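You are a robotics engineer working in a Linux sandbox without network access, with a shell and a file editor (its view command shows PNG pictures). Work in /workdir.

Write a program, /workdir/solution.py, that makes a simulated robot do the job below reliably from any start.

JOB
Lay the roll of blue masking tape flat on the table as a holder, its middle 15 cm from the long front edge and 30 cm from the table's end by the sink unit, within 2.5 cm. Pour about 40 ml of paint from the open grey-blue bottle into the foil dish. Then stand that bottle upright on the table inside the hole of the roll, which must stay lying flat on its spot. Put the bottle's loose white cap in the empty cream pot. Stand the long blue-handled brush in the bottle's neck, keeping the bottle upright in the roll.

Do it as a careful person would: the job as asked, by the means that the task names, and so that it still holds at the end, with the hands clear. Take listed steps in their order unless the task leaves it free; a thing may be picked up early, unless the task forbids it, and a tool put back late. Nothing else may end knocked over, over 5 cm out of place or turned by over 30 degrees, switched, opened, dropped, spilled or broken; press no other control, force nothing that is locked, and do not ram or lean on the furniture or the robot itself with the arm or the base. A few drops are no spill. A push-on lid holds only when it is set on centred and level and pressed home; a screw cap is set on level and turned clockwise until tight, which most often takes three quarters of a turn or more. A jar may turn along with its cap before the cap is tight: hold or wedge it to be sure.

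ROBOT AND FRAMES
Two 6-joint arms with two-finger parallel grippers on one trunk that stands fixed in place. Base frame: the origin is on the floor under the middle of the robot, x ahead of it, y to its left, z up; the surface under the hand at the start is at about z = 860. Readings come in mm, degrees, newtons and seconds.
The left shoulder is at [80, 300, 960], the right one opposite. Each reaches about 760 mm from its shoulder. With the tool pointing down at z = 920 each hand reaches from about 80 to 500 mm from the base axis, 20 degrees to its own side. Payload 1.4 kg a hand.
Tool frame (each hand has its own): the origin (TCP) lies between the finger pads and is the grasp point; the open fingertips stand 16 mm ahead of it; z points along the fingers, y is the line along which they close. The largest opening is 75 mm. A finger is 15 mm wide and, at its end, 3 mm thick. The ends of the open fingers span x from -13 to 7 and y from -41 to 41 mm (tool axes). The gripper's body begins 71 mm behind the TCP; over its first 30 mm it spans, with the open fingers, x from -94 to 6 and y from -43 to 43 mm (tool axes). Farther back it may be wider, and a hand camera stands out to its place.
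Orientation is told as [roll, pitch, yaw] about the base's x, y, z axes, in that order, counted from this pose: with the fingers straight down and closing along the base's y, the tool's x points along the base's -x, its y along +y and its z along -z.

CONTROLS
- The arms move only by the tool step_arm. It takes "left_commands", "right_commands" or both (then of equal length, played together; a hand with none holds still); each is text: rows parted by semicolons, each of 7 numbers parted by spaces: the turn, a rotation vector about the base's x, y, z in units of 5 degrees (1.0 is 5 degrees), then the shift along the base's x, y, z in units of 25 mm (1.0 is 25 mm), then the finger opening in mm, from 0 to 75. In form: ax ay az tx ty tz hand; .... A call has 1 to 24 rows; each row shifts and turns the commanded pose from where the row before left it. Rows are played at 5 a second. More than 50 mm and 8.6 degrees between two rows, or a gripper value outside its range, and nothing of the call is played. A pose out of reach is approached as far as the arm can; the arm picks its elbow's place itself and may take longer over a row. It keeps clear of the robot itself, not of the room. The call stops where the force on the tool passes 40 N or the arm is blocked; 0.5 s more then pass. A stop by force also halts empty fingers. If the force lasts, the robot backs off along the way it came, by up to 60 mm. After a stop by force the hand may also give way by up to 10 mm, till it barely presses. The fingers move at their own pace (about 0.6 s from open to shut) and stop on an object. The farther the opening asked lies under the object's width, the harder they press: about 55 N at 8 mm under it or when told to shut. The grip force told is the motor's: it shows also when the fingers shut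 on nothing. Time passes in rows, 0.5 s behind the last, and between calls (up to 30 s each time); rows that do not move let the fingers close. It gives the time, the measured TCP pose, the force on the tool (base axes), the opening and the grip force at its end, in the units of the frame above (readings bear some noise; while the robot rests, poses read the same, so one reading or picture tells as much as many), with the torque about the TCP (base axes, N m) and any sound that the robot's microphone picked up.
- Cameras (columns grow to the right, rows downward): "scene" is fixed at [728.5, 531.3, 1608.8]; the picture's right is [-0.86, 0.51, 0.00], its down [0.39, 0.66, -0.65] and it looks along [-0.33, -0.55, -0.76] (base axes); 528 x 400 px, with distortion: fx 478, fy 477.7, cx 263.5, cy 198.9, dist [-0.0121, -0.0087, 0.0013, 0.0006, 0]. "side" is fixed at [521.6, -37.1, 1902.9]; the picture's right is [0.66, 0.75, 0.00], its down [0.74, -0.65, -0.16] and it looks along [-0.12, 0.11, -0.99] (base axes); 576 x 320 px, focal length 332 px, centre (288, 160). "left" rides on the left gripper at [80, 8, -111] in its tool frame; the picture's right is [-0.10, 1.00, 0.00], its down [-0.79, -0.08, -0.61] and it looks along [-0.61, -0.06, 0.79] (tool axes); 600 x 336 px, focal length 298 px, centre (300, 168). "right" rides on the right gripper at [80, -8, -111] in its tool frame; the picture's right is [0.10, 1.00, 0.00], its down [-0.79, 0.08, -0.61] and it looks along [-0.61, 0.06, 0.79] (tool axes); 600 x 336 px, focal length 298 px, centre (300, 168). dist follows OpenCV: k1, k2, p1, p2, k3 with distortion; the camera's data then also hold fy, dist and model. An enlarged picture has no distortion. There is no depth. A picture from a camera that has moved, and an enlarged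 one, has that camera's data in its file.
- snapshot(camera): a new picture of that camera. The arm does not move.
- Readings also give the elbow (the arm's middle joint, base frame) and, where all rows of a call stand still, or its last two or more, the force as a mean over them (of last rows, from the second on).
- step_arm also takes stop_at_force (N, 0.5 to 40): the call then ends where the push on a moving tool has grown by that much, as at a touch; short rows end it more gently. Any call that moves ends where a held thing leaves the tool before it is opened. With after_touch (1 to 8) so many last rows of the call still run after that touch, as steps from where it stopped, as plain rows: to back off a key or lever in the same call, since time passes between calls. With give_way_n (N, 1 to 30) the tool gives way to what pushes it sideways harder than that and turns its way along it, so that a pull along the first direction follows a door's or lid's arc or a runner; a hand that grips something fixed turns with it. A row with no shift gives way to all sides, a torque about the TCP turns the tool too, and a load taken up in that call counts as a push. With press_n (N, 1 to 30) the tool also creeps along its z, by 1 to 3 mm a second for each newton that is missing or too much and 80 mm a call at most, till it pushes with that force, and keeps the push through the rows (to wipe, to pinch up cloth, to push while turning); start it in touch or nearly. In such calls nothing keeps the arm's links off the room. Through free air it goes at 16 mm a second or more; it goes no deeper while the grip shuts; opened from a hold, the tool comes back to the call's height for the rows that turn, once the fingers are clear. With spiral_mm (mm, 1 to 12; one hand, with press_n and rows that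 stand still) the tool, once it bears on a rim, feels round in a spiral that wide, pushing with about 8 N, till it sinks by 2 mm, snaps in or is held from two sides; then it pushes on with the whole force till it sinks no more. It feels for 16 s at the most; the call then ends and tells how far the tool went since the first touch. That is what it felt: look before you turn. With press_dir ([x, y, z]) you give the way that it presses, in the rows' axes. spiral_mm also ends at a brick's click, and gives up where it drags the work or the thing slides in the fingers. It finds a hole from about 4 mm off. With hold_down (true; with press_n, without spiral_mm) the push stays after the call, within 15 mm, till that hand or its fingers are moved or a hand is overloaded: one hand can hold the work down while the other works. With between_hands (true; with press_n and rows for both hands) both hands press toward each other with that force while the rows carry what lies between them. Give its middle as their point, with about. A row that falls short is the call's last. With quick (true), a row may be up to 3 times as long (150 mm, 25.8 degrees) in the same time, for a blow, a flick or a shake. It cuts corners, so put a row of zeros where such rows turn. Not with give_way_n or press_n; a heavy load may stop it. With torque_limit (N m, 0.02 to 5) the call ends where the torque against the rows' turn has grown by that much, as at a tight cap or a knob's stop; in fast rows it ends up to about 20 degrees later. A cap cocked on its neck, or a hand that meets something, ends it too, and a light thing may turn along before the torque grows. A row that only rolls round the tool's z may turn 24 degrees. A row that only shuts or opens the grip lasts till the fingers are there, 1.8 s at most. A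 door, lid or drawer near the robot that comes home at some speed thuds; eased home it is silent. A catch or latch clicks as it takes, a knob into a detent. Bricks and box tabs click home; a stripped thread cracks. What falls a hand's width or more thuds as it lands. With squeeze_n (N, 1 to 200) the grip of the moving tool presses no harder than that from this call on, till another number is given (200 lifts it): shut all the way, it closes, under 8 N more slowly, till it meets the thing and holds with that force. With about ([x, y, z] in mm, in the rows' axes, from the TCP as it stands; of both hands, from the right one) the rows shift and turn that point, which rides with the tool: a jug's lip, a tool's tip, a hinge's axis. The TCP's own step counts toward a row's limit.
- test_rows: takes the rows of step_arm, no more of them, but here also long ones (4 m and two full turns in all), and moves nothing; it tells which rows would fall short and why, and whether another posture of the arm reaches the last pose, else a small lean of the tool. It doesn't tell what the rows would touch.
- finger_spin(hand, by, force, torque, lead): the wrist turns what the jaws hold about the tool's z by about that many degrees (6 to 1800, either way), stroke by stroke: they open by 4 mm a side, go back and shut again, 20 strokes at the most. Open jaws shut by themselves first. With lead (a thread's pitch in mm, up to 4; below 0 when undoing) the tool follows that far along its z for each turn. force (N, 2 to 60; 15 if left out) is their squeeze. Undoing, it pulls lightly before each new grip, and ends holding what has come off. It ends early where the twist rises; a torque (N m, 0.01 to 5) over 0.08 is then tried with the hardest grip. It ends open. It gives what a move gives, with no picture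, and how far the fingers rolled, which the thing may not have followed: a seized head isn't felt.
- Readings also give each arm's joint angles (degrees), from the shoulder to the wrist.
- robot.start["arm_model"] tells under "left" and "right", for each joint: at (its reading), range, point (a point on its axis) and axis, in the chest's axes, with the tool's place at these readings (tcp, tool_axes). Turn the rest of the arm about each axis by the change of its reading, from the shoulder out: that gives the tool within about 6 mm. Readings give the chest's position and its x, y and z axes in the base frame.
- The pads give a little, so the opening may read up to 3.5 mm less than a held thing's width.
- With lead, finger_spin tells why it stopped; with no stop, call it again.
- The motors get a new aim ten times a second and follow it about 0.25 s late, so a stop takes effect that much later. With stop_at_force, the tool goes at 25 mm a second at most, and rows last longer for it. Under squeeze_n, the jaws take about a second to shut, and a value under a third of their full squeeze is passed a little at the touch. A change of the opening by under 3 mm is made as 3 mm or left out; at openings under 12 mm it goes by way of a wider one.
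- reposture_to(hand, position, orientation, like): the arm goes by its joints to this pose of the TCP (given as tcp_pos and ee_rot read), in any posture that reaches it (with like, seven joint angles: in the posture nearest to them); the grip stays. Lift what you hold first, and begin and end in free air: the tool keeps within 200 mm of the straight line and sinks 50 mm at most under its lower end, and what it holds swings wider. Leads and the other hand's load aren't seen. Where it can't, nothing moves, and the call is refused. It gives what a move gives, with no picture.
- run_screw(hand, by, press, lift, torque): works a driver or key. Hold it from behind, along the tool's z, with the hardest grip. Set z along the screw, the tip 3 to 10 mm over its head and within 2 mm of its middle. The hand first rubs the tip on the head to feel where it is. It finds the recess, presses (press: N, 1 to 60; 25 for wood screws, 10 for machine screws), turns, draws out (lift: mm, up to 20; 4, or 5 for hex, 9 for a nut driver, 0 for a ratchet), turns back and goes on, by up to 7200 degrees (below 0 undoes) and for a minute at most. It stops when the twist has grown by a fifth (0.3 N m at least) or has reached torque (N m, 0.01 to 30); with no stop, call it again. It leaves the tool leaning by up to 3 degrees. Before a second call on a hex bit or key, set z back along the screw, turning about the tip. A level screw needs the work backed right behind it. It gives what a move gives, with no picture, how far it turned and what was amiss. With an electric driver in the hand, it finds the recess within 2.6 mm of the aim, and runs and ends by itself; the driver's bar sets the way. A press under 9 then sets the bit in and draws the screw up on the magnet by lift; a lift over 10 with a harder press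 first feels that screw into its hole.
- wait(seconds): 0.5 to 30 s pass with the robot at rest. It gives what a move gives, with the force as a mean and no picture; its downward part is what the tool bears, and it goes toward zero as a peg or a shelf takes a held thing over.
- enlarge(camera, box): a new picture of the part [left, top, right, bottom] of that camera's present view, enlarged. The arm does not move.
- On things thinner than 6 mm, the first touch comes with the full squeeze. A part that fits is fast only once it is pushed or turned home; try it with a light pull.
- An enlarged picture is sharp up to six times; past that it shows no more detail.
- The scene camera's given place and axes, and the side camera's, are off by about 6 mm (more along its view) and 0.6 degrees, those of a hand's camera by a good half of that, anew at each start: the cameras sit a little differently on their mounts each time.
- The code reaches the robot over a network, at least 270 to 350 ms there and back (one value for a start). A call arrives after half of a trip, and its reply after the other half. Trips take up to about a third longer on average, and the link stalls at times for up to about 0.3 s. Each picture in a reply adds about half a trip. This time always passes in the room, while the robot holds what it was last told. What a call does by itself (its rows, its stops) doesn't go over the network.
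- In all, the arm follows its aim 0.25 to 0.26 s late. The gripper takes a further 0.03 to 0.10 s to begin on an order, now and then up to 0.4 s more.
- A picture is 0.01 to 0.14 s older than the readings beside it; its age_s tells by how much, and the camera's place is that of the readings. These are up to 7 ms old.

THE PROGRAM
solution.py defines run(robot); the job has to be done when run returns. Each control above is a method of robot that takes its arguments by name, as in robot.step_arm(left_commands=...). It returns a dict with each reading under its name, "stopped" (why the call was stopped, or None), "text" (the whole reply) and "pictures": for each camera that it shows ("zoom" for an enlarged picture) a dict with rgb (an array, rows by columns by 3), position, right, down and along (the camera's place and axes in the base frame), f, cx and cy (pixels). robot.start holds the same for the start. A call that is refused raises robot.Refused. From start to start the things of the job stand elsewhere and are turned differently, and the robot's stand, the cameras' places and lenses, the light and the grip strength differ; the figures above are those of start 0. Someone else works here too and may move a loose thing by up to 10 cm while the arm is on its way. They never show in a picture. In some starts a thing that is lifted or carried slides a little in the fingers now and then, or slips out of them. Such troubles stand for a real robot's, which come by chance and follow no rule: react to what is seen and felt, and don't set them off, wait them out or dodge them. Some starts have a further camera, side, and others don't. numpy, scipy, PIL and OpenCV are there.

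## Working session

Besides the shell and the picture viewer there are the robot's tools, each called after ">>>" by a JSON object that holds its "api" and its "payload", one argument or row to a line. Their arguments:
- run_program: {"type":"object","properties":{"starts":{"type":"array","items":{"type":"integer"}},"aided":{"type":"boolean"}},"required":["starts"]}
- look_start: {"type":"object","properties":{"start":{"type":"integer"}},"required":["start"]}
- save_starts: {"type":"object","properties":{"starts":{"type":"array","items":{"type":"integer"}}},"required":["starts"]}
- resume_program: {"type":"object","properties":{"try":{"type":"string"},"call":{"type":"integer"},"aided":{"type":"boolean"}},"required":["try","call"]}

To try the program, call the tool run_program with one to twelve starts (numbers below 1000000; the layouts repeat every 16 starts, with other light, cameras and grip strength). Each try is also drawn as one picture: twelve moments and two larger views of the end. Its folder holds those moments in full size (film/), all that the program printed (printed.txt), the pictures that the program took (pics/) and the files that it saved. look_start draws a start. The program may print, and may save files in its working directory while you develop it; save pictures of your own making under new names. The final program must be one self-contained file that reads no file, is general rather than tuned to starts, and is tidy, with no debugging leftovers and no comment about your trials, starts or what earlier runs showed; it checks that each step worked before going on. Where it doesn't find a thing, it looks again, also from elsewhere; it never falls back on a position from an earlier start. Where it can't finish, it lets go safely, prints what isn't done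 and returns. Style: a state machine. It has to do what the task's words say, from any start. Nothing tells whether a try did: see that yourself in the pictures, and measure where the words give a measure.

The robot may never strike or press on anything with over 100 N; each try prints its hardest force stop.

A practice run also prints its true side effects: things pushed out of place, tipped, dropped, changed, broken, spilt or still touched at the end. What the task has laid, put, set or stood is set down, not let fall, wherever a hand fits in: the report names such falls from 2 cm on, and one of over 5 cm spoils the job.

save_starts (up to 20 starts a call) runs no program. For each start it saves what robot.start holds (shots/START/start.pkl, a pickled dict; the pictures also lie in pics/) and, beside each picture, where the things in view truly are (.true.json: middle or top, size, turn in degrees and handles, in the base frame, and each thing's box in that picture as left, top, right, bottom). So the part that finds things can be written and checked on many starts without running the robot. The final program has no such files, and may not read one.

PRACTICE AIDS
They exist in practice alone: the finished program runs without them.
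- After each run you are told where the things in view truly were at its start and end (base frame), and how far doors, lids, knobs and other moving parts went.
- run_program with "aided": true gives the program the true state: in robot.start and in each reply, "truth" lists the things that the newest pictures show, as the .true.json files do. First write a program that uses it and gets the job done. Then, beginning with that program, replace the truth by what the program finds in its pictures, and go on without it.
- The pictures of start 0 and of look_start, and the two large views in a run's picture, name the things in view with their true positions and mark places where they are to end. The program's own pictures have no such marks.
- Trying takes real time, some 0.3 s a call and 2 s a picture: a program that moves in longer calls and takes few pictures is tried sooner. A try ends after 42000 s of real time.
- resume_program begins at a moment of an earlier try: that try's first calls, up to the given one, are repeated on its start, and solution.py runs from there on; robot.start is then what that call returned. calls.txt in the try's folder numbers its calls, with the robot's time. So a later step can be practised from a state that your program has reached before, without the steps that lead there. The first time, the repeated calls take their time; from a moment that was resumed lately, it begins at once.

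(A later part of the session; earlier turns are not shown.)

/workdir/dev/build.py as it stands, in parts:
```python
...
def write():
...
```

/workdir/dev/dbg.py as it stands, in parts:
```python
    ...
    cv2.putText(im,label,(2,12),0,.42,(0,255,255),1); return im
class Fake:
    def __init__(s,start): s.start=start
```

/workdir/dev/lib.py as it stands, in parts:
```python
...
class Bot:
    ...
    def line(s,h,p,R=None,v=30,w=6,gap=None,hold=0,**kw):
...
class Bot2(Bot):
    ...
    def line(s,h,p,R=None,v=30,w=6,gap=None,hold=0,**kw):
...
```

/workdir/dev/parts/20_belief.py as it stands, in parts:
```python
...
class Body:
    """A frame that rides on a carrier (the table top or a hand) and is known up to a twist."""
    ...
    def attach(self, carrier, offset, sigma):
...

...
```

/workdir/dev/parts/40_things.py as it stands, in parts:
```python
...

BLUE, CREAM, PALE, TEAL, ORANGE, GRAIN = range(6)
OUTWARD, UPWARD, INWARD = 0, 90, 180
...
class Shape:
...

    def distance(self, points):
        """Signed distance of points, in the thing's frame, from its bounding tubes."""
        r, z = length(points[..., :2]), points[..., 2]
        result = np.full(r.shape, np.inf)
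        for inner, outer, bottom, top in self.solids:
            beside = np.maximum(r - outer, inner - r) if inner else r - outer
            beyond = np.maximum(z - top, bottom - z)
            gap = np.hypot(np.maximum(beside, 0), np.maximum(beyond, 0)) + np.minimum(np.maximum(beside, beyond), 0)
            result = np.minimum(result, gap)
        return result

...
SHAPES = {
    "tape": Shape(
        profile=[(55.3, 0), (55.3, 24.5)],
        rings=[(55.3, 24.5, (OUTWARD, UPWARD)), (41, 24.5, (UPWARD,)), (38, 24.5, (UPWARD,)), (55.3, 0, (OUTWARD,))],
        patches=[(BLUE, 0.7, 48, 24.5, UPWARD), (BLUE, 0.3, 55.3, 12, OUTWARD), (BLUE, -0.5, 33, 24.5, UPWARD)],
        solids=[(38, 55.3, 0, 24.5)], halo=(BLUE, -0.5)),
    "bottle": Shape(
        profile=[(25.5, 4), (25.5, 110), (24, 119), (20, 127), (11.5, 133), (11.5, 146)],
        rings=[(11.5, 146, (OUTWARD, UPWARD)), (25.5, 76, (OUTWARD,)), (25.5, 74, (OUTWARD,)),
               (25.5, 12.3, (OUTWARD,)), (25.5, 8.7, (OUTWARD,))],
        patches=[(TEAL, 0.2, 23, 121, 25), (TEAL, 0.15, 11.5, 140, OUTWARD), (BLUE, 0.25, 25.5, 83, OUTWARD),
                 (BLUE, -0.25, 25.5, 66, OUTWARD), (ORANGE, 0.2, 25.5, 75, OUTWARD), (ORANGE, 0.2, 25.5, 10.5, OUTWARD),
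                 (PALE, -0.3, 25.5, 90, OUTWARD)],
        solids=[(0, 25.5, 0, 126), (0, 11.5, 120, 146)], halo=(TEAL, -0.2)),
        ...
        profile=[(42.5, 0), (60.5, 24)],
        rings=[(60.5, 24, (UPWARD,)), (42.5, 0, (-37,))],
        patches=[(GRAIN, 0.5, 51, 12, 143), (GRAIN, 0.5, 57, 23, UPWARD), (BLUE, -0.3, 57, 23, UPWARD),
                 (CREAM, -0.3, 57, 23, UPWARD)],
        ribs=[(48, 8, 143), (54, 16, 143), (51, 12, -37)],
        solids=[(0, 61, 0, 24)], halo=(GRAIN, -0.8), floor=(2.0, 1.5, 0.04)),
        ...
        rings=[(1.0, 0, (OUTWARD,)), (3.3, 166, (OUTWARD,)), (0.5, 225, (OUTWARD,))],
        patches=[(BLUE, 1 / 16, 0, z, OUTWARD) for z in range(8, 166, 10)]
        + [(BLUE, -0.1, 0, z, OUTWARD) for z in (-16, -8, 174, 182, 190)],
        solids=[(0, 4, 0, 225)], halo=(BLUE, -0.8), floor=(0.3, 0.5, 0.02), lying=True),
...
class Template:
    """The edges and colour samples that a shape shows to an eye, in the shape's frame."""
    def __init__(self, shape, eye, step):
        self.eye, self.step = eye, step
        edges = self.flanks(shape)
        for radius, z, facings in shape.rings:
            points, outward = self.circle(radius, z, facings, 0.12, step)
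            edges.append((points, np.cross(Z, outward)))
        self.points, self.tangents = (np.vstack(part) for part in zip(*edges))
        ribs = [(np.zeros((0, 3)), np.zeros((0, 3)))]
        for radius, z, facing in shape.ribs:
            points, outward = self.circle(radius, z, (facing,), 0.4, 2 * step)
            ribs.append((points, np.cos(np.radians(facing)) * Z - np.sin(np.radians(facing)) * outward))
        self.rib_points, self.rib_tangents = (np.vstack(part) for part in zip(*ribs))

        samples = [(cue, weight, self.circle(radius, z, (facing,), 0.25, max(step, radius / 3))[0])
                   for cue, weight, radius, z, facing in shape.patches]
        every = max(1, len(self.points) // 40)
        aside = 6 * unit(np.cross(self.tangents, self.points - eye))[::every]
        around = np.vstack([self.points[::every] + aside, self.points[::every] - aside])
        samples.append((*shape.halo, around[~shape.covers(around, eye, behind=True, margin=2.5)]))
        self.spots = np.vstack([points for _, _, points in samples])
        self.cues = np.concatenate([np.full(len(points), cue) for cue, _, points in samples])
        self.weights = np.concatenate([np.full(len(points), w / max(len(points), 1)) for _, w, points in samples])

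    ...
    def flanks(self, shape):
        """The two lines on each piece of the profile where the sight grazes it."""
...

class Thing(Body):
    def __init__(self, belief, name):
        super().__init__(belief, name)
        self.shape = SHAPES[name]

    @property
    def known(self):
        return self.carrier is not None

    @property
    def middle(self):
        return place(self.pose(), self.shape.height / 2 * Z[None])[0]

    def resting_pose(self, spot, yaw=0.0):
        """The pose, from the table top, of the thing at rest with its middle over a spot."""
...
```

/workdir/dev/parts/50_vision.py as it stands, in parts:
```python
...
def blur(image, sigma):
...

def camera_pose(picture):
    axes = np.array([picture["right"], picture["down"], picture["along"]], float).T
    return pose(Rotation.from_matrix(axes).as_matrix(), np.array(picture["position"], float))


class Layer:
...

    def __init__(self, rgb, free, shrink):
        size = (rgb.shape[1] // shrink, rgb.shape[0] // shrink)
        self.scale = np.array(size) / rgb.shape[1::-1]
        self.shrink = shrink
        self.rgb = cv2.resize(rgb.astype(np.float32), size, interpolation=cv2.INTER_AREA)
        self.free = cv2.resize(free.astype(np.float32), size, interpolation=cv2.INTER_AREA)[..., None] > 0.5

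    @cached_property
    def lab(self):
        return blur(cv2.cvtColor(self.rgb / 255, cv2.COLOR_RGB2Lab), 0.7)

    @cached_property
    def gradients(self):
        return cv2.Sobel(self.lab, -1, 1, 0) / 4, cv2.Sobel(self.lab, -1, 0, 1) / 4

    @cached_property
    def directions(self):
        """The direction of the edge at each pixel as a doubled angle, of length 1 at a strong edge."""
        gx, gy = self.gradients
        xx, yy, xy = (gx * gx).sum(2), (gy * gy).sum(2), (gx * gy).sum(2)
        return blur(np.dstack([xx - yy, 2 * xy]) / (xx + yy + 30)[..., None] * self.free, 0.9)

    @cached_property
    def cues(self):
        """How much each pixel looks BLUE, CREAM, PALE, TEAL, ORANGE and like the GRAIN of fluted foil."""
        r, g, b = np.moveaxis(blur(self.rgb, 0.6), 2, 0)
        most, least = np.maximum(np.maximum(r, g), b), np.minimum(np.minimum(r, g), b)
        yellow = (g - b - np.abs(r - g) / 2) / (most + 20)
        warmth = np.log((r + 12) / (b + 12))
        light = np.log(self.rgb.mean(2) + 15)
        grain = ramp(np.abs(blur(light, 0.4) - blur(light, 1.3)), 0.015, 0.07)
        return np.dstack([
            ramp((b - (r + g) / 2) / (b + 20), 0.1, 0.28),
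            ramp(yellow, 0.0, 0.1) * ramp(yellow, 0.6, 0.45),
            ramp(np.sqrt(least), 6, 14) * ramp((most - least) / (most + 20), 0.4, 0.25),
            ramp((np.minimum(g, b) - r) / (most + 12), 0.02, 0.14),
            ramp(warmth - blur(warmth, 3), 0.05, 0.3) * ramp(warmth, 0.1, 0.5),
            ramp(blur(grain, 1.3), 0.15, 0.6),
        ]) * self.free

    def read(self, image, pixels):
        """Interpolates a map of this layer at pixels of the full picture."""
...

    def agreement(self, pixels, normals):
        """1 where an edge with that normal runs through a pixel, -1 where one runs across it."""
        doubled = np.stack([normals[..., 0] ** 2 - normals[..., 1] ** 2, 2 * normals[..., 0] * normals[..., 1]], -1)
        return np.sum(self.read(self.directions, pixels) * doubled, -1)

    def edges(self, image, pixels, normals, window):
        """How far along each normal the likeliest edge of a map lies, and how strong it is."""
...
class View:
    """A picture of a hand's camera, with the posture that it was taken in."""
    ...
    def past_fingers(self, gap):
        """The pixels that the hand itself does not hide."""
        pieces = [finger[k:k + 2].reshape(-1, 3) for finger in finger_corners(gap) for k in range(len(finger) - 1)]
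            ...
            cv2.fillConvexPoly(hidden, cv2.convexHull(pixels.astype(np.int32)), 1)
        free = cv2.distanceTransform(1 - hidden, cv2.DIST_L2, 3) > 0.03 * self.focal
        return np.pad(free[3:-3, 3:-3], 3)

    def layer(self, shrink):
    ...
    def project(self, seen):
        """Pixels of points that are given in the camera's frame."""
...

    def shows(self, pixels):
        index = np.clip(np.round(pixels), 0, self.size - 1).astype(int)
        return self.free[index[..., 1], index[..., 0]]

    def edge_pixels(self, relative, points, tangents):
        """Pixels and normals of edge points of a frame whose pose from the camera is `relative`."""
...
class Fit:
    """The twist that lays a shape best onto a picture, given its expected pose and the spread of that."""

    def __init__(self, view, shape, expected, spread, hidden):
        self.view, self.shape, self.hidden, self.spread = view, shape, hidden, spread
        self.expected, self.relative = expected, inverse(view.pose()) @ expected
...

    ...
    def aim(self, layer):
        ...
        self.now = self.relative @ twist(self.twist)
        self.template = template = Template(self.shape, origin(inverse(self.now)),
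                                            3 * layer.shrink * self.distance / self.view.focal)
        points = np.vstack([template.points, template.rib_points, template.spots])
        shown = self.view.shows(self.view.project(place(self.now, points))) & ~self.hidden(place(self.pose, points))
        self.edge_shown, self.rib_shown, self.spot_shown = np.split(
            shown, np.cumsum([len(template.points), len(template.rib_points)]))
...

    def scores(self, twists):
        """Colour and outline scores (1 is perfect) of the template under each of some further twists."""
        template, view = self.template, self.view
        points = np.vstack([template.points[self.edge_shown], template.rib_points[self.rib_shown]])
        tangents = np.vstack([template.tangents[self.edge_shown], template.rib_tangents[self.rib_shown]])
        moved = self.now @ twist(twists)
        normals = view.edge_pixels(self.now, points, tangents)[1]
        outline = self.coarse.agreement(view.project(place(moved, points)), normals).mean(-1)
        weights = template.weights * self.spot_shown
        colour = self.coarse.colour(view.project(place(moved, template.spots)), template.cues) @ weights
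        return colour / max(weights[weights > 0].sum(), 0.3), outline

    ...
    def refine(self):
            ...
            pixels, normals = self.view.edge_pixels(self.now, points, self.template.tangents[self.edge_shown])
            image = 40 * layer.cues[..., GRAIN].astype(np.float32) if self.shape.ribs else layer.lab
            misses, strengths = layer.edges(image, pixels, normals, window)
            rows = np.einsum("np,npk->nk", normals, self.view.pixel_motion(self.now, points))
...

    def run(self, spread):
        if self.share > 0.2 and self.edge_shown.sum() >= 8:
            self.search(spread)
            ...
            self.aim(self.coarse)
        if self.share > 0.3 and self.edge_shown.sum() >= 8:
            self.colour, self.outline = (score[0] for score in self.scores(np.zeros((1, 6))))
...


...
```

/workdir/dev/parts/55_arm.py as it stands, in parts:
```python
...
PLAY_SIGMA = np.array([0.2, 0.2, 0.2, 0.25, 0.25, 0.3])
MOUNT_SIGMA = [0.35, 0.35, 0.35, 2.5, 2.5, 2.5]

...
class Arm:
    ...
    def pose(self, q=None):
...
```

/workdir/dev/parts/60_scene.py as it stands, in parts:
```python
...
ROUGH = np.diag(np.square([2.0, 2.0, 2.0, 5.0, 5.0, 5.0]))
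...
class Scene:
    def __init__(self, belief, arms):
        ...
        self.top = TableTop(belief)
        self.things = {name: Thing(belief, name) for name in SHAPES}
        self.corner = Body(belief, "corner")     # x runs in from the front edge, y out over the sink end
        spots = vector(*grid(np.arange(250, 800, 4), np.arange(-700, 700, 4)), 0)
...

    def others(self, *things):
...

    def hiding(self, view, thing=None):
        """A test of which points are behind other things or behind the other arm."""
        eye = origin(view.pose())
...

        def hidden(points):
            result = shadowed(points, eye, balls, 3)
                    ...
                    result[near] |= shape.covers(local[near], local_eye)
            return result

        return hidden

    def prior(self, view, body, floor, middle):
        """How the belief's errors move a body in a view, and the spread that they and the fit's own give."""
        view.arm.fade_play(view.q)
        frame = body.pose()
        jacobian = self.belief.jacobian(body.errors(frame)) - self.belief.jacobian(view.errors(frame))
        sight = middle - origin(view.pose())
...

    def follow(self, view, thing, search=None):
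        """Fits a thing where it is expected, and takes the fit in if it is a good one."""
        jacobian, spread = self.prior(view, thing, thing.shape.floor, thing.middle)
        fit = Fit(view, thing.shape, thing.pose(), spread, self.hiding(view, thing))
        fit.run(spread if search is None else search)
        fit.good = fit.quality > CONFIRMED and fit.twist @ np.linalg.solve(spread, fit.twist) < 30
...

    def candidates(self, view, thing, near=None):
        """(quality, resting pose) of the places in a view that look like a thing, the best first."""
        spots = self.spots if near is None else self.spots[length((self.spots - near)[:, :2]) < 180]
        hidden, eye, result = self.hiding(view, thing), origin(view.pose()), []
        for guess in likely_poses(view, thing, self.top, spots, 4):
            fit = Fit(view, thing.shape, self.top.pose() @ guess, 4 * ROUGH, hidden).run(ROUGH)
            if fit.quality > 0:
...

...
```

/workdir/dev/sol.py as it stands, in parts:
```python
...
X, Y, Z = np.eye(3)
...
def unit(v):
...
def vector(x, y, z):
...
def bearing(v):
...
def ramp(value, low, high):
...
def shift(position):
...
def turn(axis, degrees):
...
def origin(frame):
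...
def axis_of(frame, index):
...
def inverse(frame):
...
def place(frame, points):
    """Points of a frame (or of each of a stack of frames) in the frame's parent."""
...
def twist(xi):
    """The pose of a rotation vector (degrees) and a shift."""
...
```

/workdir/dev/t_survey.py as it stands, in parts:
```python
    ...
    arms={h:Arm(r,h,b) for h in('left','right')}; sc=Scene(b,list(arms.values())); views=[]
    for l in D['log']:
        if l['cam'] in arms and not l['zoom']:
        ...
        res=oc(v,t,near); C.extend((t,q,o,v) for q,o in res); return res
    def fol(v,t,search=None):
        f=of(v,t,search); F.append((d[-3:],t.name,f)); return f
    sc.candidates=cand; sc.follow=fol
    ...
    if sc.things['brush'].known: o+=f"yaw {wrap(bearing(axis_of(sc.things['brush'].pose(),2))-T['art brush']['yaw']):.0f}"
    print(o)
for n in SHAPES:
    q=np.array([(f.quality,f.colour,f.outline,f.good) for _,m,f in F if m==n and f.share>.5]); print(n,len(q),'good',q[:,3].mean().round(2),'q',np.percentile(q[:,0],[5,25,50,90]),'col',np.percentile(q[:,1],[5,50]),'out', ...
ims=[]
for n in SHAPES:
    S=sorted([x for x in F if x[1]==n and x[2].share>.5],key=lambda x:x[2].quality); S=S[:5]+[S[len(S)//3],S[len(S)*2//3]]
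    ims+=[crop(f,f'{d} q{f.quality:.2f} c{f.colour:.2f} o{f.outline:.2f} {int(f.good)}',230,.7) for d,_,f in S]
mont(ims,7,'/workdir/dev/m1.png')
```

View /workdir/dev/m1.png

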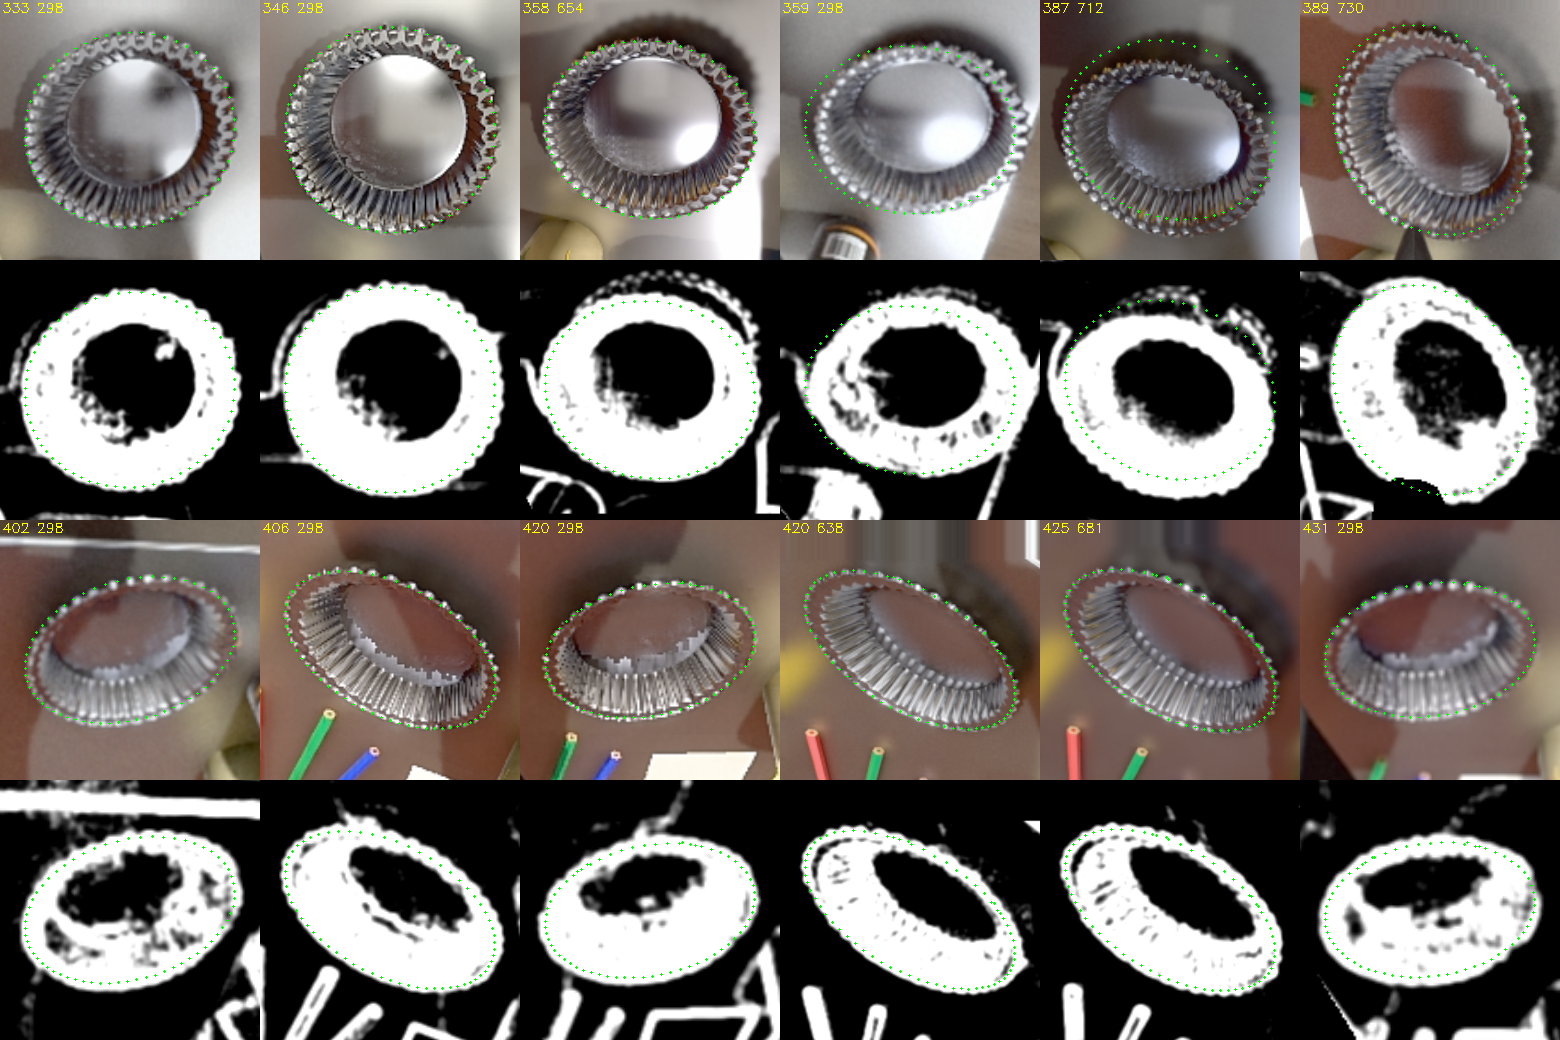

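```bash
cd /workdir/dev; python - <<'E'
import re
def sub(f,a,b,n=1):
    s=open(f).read(); assert a in s,(f,a); open(f,'w').write(s.replace(a,b) if n==0 else s.replace(a,b,n))
f='parts/40_things.py'
sub(f,"BLUE, CREAM, PALE, TEAL, ORANGE, GRAIN = range(6)","BLUE, NAVY, CREAM, PALE, TEAL, ORANGE, GRAIN = range(7)")
sub(f,"""(25.5, 76, (OUTWARD,)), (25.5, 74, (OUTWARD,)),
               (25.5, 12.3, (OUTWARD,)), (25.5, 8.7, (OUTWARD,))],""","""(25.3, 79.5, (OUTWARD,)), (25.3, 77.3, (OUTWARD,)),
               (25.3, 16.3, (OUTWARD,)), (25.3, 12.5, (OUTWARD,))],""")
sub(f,"profile=[(25.5, 4), (25.5, 110)","profile=[(25.3, 4), (25.3, 110)")
sub(f,"(BLUE, 0.25, 25.5, 83, OUTWARD)","(BLUE, 0.25, 25.3, 84, OUTWARD)")
sub(f,"(BLUE, -0.25, 25.5, 66, OUTWARD), (ORANGE, 0.2, 25.5, 75, OUTWARD), (ORANGE, 0.2, 25.5, 10.5, OUTWARD),\n                 (PALE, -0.3, 25.5, 90, OUTWARD)]","(BLUE, -0.25, 25.3, 71, OUTWARD), (ORANGE, 0.2, 25.3, 78.4, OUTWARD),\n                 (ORANGE, 0.2, 25.3, 14.4, OUTWARD), (PALE, -0.3, 25.3, 90, OUTWARD)]")
sub(f,"rings=[(60.5, 24, (UPWARD,)), (42.5, 0, (-37,))]","rings=[(60.5, 24, (UPWARD,))]")
sub(f,"ribs=[(48, 8, 143), (54, 16, 143), (51, 12, -37)]","ribs=[(48, 8, 143), (53, 15, 143)]")
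sub(f,"(GRAIN, 0.5, 57, 23, UPWARD), (BLUE","(GRAIN, 0.5, 58, 24, UPWARD), (BLUE")
sub(f,"""        patches=[(BLUE, 1 / 16, 0, z, OUTWARD) for z in range(8, 166, 10)]
""","""        patches=[(cue, weight / 16, 0, z, OUTWARD) for z in range(8, 166, 10) for cue, weight in ((BLUE, 1), (NAVY, -1))]
""")
sub(f,"""    def distance(self, points):
        \"\"\"Signed""","""    def template(self, eye, step):
        return Template(self, eye, step)

    def distance(self, points):
        \"\"\"Signed""")
sub(f,"        edges = self.flanks(shape)\n","        edges = [] if shape.ribs else self.flanks(shape)\n")
sub(f,"""class Thing(Body):""",'''class Wire:
    """A shape that is nothing but some fixed lines; it is its own template."""
    height, ribs = 0.0, ()
    rib_points = rib_tangents = spots = np.zeros((0, 3))
    cues, weights = np.zeros(0, int), np.zeros(0)

    def __init__(self, lines, floor):
        self.points = np.vstack(lines)
        self.tangents = np.vstack([unit(np.gradient(line, axis=0)) for line in lines])
        self.floor = floor

    def template(self, eye, step):
        return self


def finger_wire(gap):
    """The outer and the inner outline of both open fingers, as the hand's camera sees them."""
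    z = np.arange(15, -30, -2.5)
    outer = np.interp(-z, [-15, 0, 6, 12, 36], [3.1, 5.8, 6.9, 8.3, 18.3])
    inner = np.interp(-z, [-15, -13, -6, 0, 12, 28], [-0.1, -0.8, -0.9, -1.2, -1.3, -0.8])
    back = np.interp(-z, [-16, -10, 0, 11, 36], [2, -6, -12, -19, -38])
    return Wire([vector(x, side * (gap / 2 + y), z) for side in (-1, 1) for x, y in ((5, outer), (back, inner))],
                (0.5, 0.3, 0.006))


FRONT_EDGE = vector(1.5, np.arange(-25, -1000, -12), 0)
END_EDGE = vector(np.arange(25, 300, 8), -1.5, 0)
TABLE_WIRE = Wire([FRONT_EDGE, END_EDGE], (0.3, 2.0, 0.01))


class Thing(Body):''')
f='parts/50_vision.py'
sub(f,'''    @cached_property
    def gradients(self):
        return cv2.Sobel(self.lab, -1, 1, 0) / 4, cv2.Sobel(self.lab, -1, 0, 1) / 4

    @cached_property
    def directions(self):
        """The direction of the edge at each pixel as a doubled angle, of length 1 at a strong edge."""
        gx, gy = self.gradients
        xx, yy, xy = (gx * gx).sum(2), (gy * gy).sum(2), (gx * gy).sum(2)
        return blur(np.dstack([xx - yy, 2 * xy]) / (xx + yy + 30)[..., None] * self.free, 0.9)
''','''    @cached_property
    def grain(self):
        """Near 1 on the fine, bright texture of fluted foil."""
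        light = np.log(self.rgb.mean(2) + 15)
        busy = blur(ramp(np.abs(blur(light, 0.4) - blur(light, 1.3)), 0.015, 0.07), 1.3)
        disc = cv2.getStructuringElement(cv2.MORPH_ELLIPSE, (5, 5))
        return blur(cv2.erode(cv2.morphologyEx(ramp(busy, 0.15, 0.6), cv2.MORPH_CLOSE, disc), disc), 0.8)

    @cached_property
    def outlines(self):
        return edge_directions(self.lab)

    @cached_property
    def grain_outlines(self):
        return edge_directions(40 * self.grain)
''')
sub(f,'''def camera_pose(picture):''','''def edge_directions(image):
    """The direction of the edge at each pixel as a doubled angle, of length 1 at a strong edge."""
    gx, gy = (np.atleast_3d(cv2.Sobel(image, -1, *order)) / 4 for order in ((1, 0), (0, 1)))
    xx, yy, xy = (gx * gx).sum(2), (gy * gy).sum(2), (gx * gy).sum(2)
    return blur(np.dstack([xx - yy, 2 * xy]) / (xx + yy + 30)[..., None], 0.9)


def camera_pose(picture):''')
sub(f,'''        light = np.log(self.rgb.mean(2) + 15)
        grain = ramp(np.abs(blur(light, 0.4) - blur(light, 1.3)), 0.015, 0.07)
        return np.dstack([
            ramp((b - (r + g) / 2) / (b + 20), 0.1, 0.28),
''','''        blueness = (b - (r + g) / 2) / (b + 20)
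        return np.dstack([
            ramp(blueness, 0.1, 0.28),
            ramp((b - g) / (b + 20), 0.42, 0.55),
''')
sub(f,"            ramp(blur(grain, 1.3), 0.15, 0.6),\n","            self.grain,\n")
sub(f,"looks BLUE, CREAM","looks BLUE, NAVY, CREAM")
sub(f,"    def agreement(self, pixels, normals):","    def agreement(self, outlines, pixels, normals):")
sub(f,"self.read(self.directions, pixels)","self.read(outlines, pixels)")
sub(f,'''    def shows(self, pixels):
        index = np.clip(np.round(pixels), 0, self.size - 1).astype(int)
        return self.free[index[..., 1], index[..., 0]]
''','''    def shows(self, points, past_fingers=True):
        """Whether points of the room lie in the picture."""
        seen = place(inverse(self.pose()), points)
        pixels = self.project(seen)
        index = np.clip(np.round(pixels), 0, self.size - 1).astype(int)
        inside = (seen[:, 2] > 30) & np.all(np.abs(pixels - self.size / 2) < self.size / 2 - 3, -1)
        return inside & (self.free[index[:, 1], index[:, 0]] | (not past_fingers))
''')
sub(f,'''        free = cv2.distanceTransform(1 - hidden, cv2.DIST_L2, 3) > 0.03 * self.focal
        return np.pad(free[3:-3, 3:-3], 3)
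''','''        free = cv2.distanceTransform(1 - hidden, cv2.DIST_L2, 3) > 0.025 * self.focal
        return np.pad(free[2:-2, 2:-2], 2)
''')
sub(f,"expected, spread, hidden):","expected, spread, visible):")
sub(f,"self.view, self.shape, self.hidden, self.spread = view, shape, hidden, spread","self.view, self.shape, self.visible, self.spread = view, shape, visible, spread")
sub(f,'''        self.template = template = Template(self.shape, origin(inverse(self.now)),
                                            3 * layer.shrink * self.distance / self.view.focal)
        points = np.vstack([template.points, template.rib_points, template.spots])
        shown = self.view.shows(self.view.project(place(self.now, points))) & ~self.hidden(place(self.pose, points))
''','''        step = 3 * layer.shrink * self.distance / self.view.focal
        self.template = template = self.shape.template(origin(inverse(self.now)), step)
        shown = self.visible(place(self.pose, np.vstack([template.points, template.rib_points, template.spots])))
''')
sub(f,'''        template, view = self.template, self.view
        points = np.vstack([template.points[self.edge_shown], template.rib_points[self.rib_shown]])
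        tangents = np.vstack([template.tangents[self.edge_shown], template.rib_tangents[self.rib_shown]])
        moved = self.now @ twist(twists)
        normals = view.edge_pixels(self.now, points, tangents)[1]
        outline = self.coarse.agreement(view.project(place(moved, points)), normals).mean(-1)
        weights = template.weights * self.spot_shown
        colour = self.coarse.colour(view.project(place(moved, template.spots)), template.cues) @ weights
''','''        template, view, layer, moved = self.template, self.view, self.coarse, self.now @ twist(twists)

        def agreement(outlines, points, tangents, shown):
            normals = view.edge_pixels(self.now, points[shown], tangents[shown])[1]
            return layer.agreement(outlines, view.project(place(moved, points[shown])), normals).mean(-1)

        outline = agreement(layer.grain_outlines if self.shape.ribs else layer.outlines,
                            template.points, template.tangents, self.edge_shown)
        if self.rib_shown.any():
            outline = (outline + agreement(layer.outlines, template.rib_points, template.rib_tangents, self.rib_shown)) / 2
        if not len(template.spots):
            return outline, outline
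        weights = template.weights * self.spot_shown
        colour = layer.colour(view.project(place(moved, template.spots)), template.cues) @ weights
''')
sub(f,"image = 40 * layer.cues[..., GRAIN].astype(np.float32) if self.shape.ribs else layer.lab\n            misses, strengths = layer.edges(image, pixels, normals, window)","misses, strengths = layer.edges(40 * layer.grain if self.shape.ribs else layer.lab, pixels, normals, window)")
sub(f,"        if self.share > 0.2 and self.edge_shown.sum() >= 8:","        if self.edge_shown.sum() >= 8 and self.share > 0.15:")
sub(f,"        if self.share > 0.3 and self.edge_shown.sum() >= 8:","        if self.edge_shown.sum() >= 8 and self.share > 0.2:")
sub('parts/55_arm.py',"2.5, 2.5, 2.5]","2.0, 2.0, 3.8]")
f='parts/20_belief.py'
sub(f,'''    def __init__(self, belief, name):
        self.belief, self.name, self.carrier, self.offset = belief, name, None, None
''','''    def __init__(self, belief, name, shape=None):
        self.belief, self.name, self.shape, self.carrier, self.offset = belief, name, shape, None, None

    @property
    def known(self):
        return self.carrier is not None

    @property
    def middle(self):
        return place(self.pose(), self.shape.height / 2 * Z[None])[0]
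''')
sub('parts/40_things.py','''    def __init__(self, belief, name):
        super().__init__(belief, name)
        self.shape = SHAPES[name]

    @property
    def known(self):
        return self.carrier is not None

    @property
    def middle(self):
        return place(self.pose(), self.shape.height / 2 * Z[None])[0]

''','''    """One of the things of the job."""

''')
f='parts/60_scene.py'
sub(f,"Thing(belief, name) for name in SHAPES}","Thing(belief, name, shape) for name, shape in SHAPES.items()}")
sub(f,'Body(belief, "corner")     #','Body(belief, "corner", TABLE_WIRE)     #')
sub(f,'''    def hiding(self, view, thing=None):
        """A test of which points are behind other things or behind the other arm."""''','''    def visibility(self, view, thing=None):
        """A test of which points a view shows, past the other things and the other arm."""''')
sub(f,"        def hidden(points):","        def visible(points):")
sub(f,"            return result\n\n        return hidden","            return view.shows(points) & ~result\n\n        return visible")
sub(f,'''    def prior(self, view, body, floor, middle):''','''    def prior(self, view, body):''')
sub(f,"        frame = body.pose()\n","        frame, middle, floor = body.pose(), body.middle, body.shape.floor\n")
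sub(f,'''    def follow(self, view, thing, search=None):
        """Fits a thing where it is expected, and takes the fit in if it is a good one."""
        jacobian, spread = self.prior(view, thing, thing.shape.floor, thing.middle)
        fit = Fit(view, thing.shape, thing.pose(), spread, self.hiding(view, thing))
''','''    def follow(self, view, body, search=None, visible=None):
        """Fits a body where it is expected, and takes the fit in if it is a good one."""
        jacobian, spread = self.prior(view, body)
        fit = Fit(view, body.shape, body.pose(), spread, visible or self.visibility(view, body))
''')
sub(f,"hidden, eye, result = self.hiding(view, thing)","visible, eye, result = self.visibility(view, thing)")
sub(f,"4 * ROUGH, hidden)","4 * ROUGH, visible)")
sub(f,'''    def candidates(self''','''    def check_mount(self, view):
        """Learns from the open fingers in a picture how the camera sits on the hand."""
        fingers = Body(self.belief, "fingers", finger_wire(view.arm.gap))
        fingers.attach(view.arm, np.eye(4), np.zeros(6))
        return self.follow(view, fingers, visible=lambda points: view.shows(points, past_fingers=False))

    def find_corner(self, views):
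        """Finds the table's front edge and its sink end as the lines on its top that the views agree on."""
        def support(frames, line):
            """By frame, the mean edge agreement along a line; the frames' last index steps across the line."""
            total, count = 0, 0
            for view in views:
                seen = view.shows(place(frames.reshape(-1, 4, 4), line).reshape(-1, 3)).reshape(frames.shape[:-2] + (-1,))
                layer = view.layer(1)
                pixels, normals = view.edge_pixels(inverse(view.pose()) @ frames, line, unit(line[-1] - line[0]))
                summed = np.sum(layer.agreement(layer.outlines, pixels, normals) * seen, -1)
                total = total + np.max([np.roll(summed, k, -1) for k in range(-2, 3)], 0)
                count = count + seen.sum(-1)
            return total / (count + 20)

        inner = min(thing.middle[0] for thing in self.others())
        yaws, steps = np.arange(-6, 6.1, 0.75)[:, None], np.arange(0, 400, 2.0)
        frames = self.top.pose() @ shift(vector(inner + 30 - steps, 0, 0)) @ turn(Z, yaws) @ shift(400 * Y)
        scores = support(frames, FRONT_EDGE[:65])
        front = frames[np.unravel_index(scores.argmax(), scores.shape)]
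        inner = max(place(inverse(front), thing.middle[None])[0, 1] for thing in self.others())
        frames = front @ shift((inner + 1.5 * steps[:, None]) * Y)
        end_scores = support(frames, END_EDGE)
        if min(scores.max(), end_scores.max()) > 0.3:
            corner = inverse(self.top.pose()) @ frames[end_scores.argmax()]
            self.corner.attach(self.top, corner, [0, 0, 0.6, 5, 5, 0])
            for view in views:
                self.follow(view, self.corner)
        return scores, end_scores

    def candidates(self''')
sub('dbg.py',"class Fake:","""def sub(f,a,b,n=1):
    f='/workdir/dev/parts/'+f if '/' not in f else f
    s=open(f).read(); assert a in s,(f,a); open(f,'w').write(s.replace(a,b) if n==0 else s.replace(a,b,n))
class Fake:""")
E
cat > ed.py <<'E'
import glob
def sub(f,a,b,n=1):
    f=glob.glob('/workdir/dev/parts/'+f+'*')[0] if '/' not in f else f
    s=open(f).read(); assert a in s,(f,a); open(f,'w').write(s.replace(a,b) if n==0 else s.replace(a,b,n))
def between(f,a,b,new):
    f=glob.glob('/workdir/dev/parts/'+f+'*')[0]; s=open(f).read(); i=s.index(a); j=s.index(b,i+1) if b else len(s); open(f,'w').write(s[:i]+new+s[j:])
E
python - <<'E'
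from ed import *
f='/workdir/dev/t_survey.py'
sub(f,"    for l in D['log']:","    for h,a in arms.items(): ff=sc.check_mount(View(D['start']['pictures'][h],a)); FQ.append(ff.quality)\n    for l in D['log']:")
sub(f,"rows=[]","FQ=[];rows=[]")
sub(f,"def fol(v,t,search=None):\n        f=of(v,t,search); F","def fol(v,t,search=None):\n        f=of(v,t,search); f.m=f.twist@np.linalg.solve(f.spread,f.twist); F")
sub(f,"    print(o)","    s1,s2=sc.find_corner(views); c=np.array(T['steel table']['top'])+[-460,700,0]; o+=f' corner {(origin(sc.corner.pose())-c)[:2].round()} {bearing(axis_of(sc.corner.pose(),0)):.1f} {s1.max():.2f} {s2.max():.2f}' if sc.corner.known else f' no corner {s1.max()} {s2.max()}'\n    print(o.replace('[ ','['))")
sub(f,"for n in SHAPES:\n    q=np.array([(f.quality,f.colour,f.outline,f.good) for _,m,f in F if m==n and f.share>.5]); print(n,","print(np.sort(FQ))\nfor n in [*SHAPES,'corner']:\n    q=np.array([(f.quality,f.colour,f.outline,f.good,f.m) for _,m,f in F if m==n and f.share>(.5 if n!='corner' else .2)]); print(n,'mahal',np.percentile(q[:,4],[50,90,100]),")
sub(f,"S=S[:5]+[S[len(S)//3],S[len(S)*2//3]]","S=S[:4]+sorted(S,key=lambda x:-x[2].m)[:3]")
sub(f,"{int(f.good)}","m{f.m:.0f}")
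E
python t_survey.py
```

```text
100 10s h=0.4 | tape [-4 -2] 0.94/0.38 | bottle [-4  1] 0.75/0.27 | dish [-5  2] 0.66/0.22 | cap [-5  0] 0.75/0.48 | pot [-6  1] 0.72/0.55 | brush [-1 -2] 0.85/0.73 yaw -0 corner [-5. -3.] -0.0 0.69 0.51
101 10s h=0.6 | tape [-15   8] 0.95/0.91 | bottle [-10  10] 0.74/0.75 | dish [-4  7] 0.62/0.43 | cap [-12   8] 0.77/0.44 | pot [-11  11] 0.69/0.50 | brush [-3  9] 0.87/0.78 yaw 1 no corner 0.7007498467854673 0.0853075277560313
104 10s h=2.9 | tape [-14   6] 0.96/0.87 | bottle [-8  9] 0.73/0.58 | dish [-10  10] 0.54/0.51 | cap [-12   6] 0.69/0.69 | pot [-13   9] 0.60/0.59 | brush [42 -15] 0.78/0.77 yaw -178 corner [-19.   2.] 0.9 0.72 0.46
105 10s h=4.3 | tape [-2 -2] 0.95/0.20 | bottle [-2 -1] 0.76/0.31 | dish [-2 -1] 0.68/0.44 | cap [-2  0] 0.78/0.47 | pot [0 0] 0.79/0.47 | brush [56 -19] 0.79/0.73 yaw -180 corner [-4. -4.] 0.1 0.68 0.34
108 10s h=4.5 | tape [0 -3] 0.93/0.90 | bottle [-1 -1] 0.71/0.41 | dish [-1  0] 0.70/0.42 | cap [0 -1] 0.71/0.61 | pot [-1 -1] 0.77/0.61 | brush [14 -53] 0.87/0.74 yaw 178 corner [-1. -3.] 0.0 0.72 0.50
109 10s h=4.1 | tape [-1  2] 0.94/0.28 | bottle [3 3] 0.74/0.26 | dish [6 2] 0.64/0.23 | cap [3 4] 0.72/0.48 | pot [5 5] 0.66/0.40 | brush [7 1] 0.82/0.77 yaw 0 no corner 1.239328414907222 0.059404567498999236
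111 10s h=1.5 | tape [-6 -4] 0.88/0.86 | bottle [-6 -2] 0.64/0.43 | dish [-8 -2] 0.73/0.23 | cap [-6 -2] 0.72/0.45 | pot [-6 -2] 0.81/0.46 | brush [-7 -1] 0.85/0.77 yaw -0 corner [-7. -4.] -0.2 0.65 0.50
t96 10s h=0.5 | tape [-8  3] 0.93/0.33 | bottle [-6  5] 0.71/0.31 | dish [-5  6] 0.68/0.33 | cap [-6  4] 0.84/0.54 | pot [-7  6] 0.72/0.66 | brush [-1  7] 0.87/0.75 yaw 1 no corner 0.8205965918704212 0.08589913844767383
t97 10s h=-0.6 | tape [0 -1] 0.94/0.48 | bottle [6 0] 0.73/0.33 | dish [2 4] 0.49/0.20 | cap [2 1] 0.74/0.47 | pot [0 3] 0.71/0.63 | brush [48 -10] 0.00/0.55 yaw -178 corner [-3. -5.] 0.6 0.73 0.42
t98 10s h=2.3 | tape [1 -9] 0.94/0.83 | bottle [-3 -7] 0.77/0.23 | dish [-6 -7] 0.73/0.21 | cap [-3 -7] 0.73/0.44 | pot [-3 -9] 0.78/0.54 | brush [-8 -8] 0.86/0.79 yaw -2 no corner 0.8307798354582229 0.20962696711683362
[0.35 0.38 0.39 0.42 0.45 0.54 0.54 0.55 0.56 0.59 0.59 0.64 0.65 0.65 0.66 0.66 0.68 0.71 0.72 0.81]
tape mahal [ 2.13  7.66 23.69] 57 good 1.0 q [0.81 0.87 0.9  0.94] col [0.9  0.95] out [0.81 0.87]
bottle mahal [ 1.81  5.93 10.41] 60 good 1.0 q [0.52 0.61 0.66 0.76] col [0.57 0.7 ] out [0.51 0.65]
dish mahal [ 2.38  7.05 22.33] 54 good 1.0 q [0.46 0.51 0.58 0.69] col [0.65 0.88] out [0.31 0.41]
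cap mahal [ 1.64  6.03 16.17] 69 good 0.96 q [0.44 0.63 0.68 0.75] col [0.34 0.68] out [0.53 0.67]
pot mahal [ 2.31  4.7  10.35] 55 good 1.0 q [0.47 0.57 0.66 0.77] col [0.6  0.78] out [0.37 0.57]
brush mahal [ 0.88  5.02 11.34] 29 good 1.0 q [0.57 0.64 0.72 0.87] col [0.71 0.97] out [0.4  0.55]
corner mahal [0.52 2.41 5.  ] 41 good 1.0 q [0.5  0.55 0.6  0.72] col [0.64 0.75] out [0.64 0.75]
```

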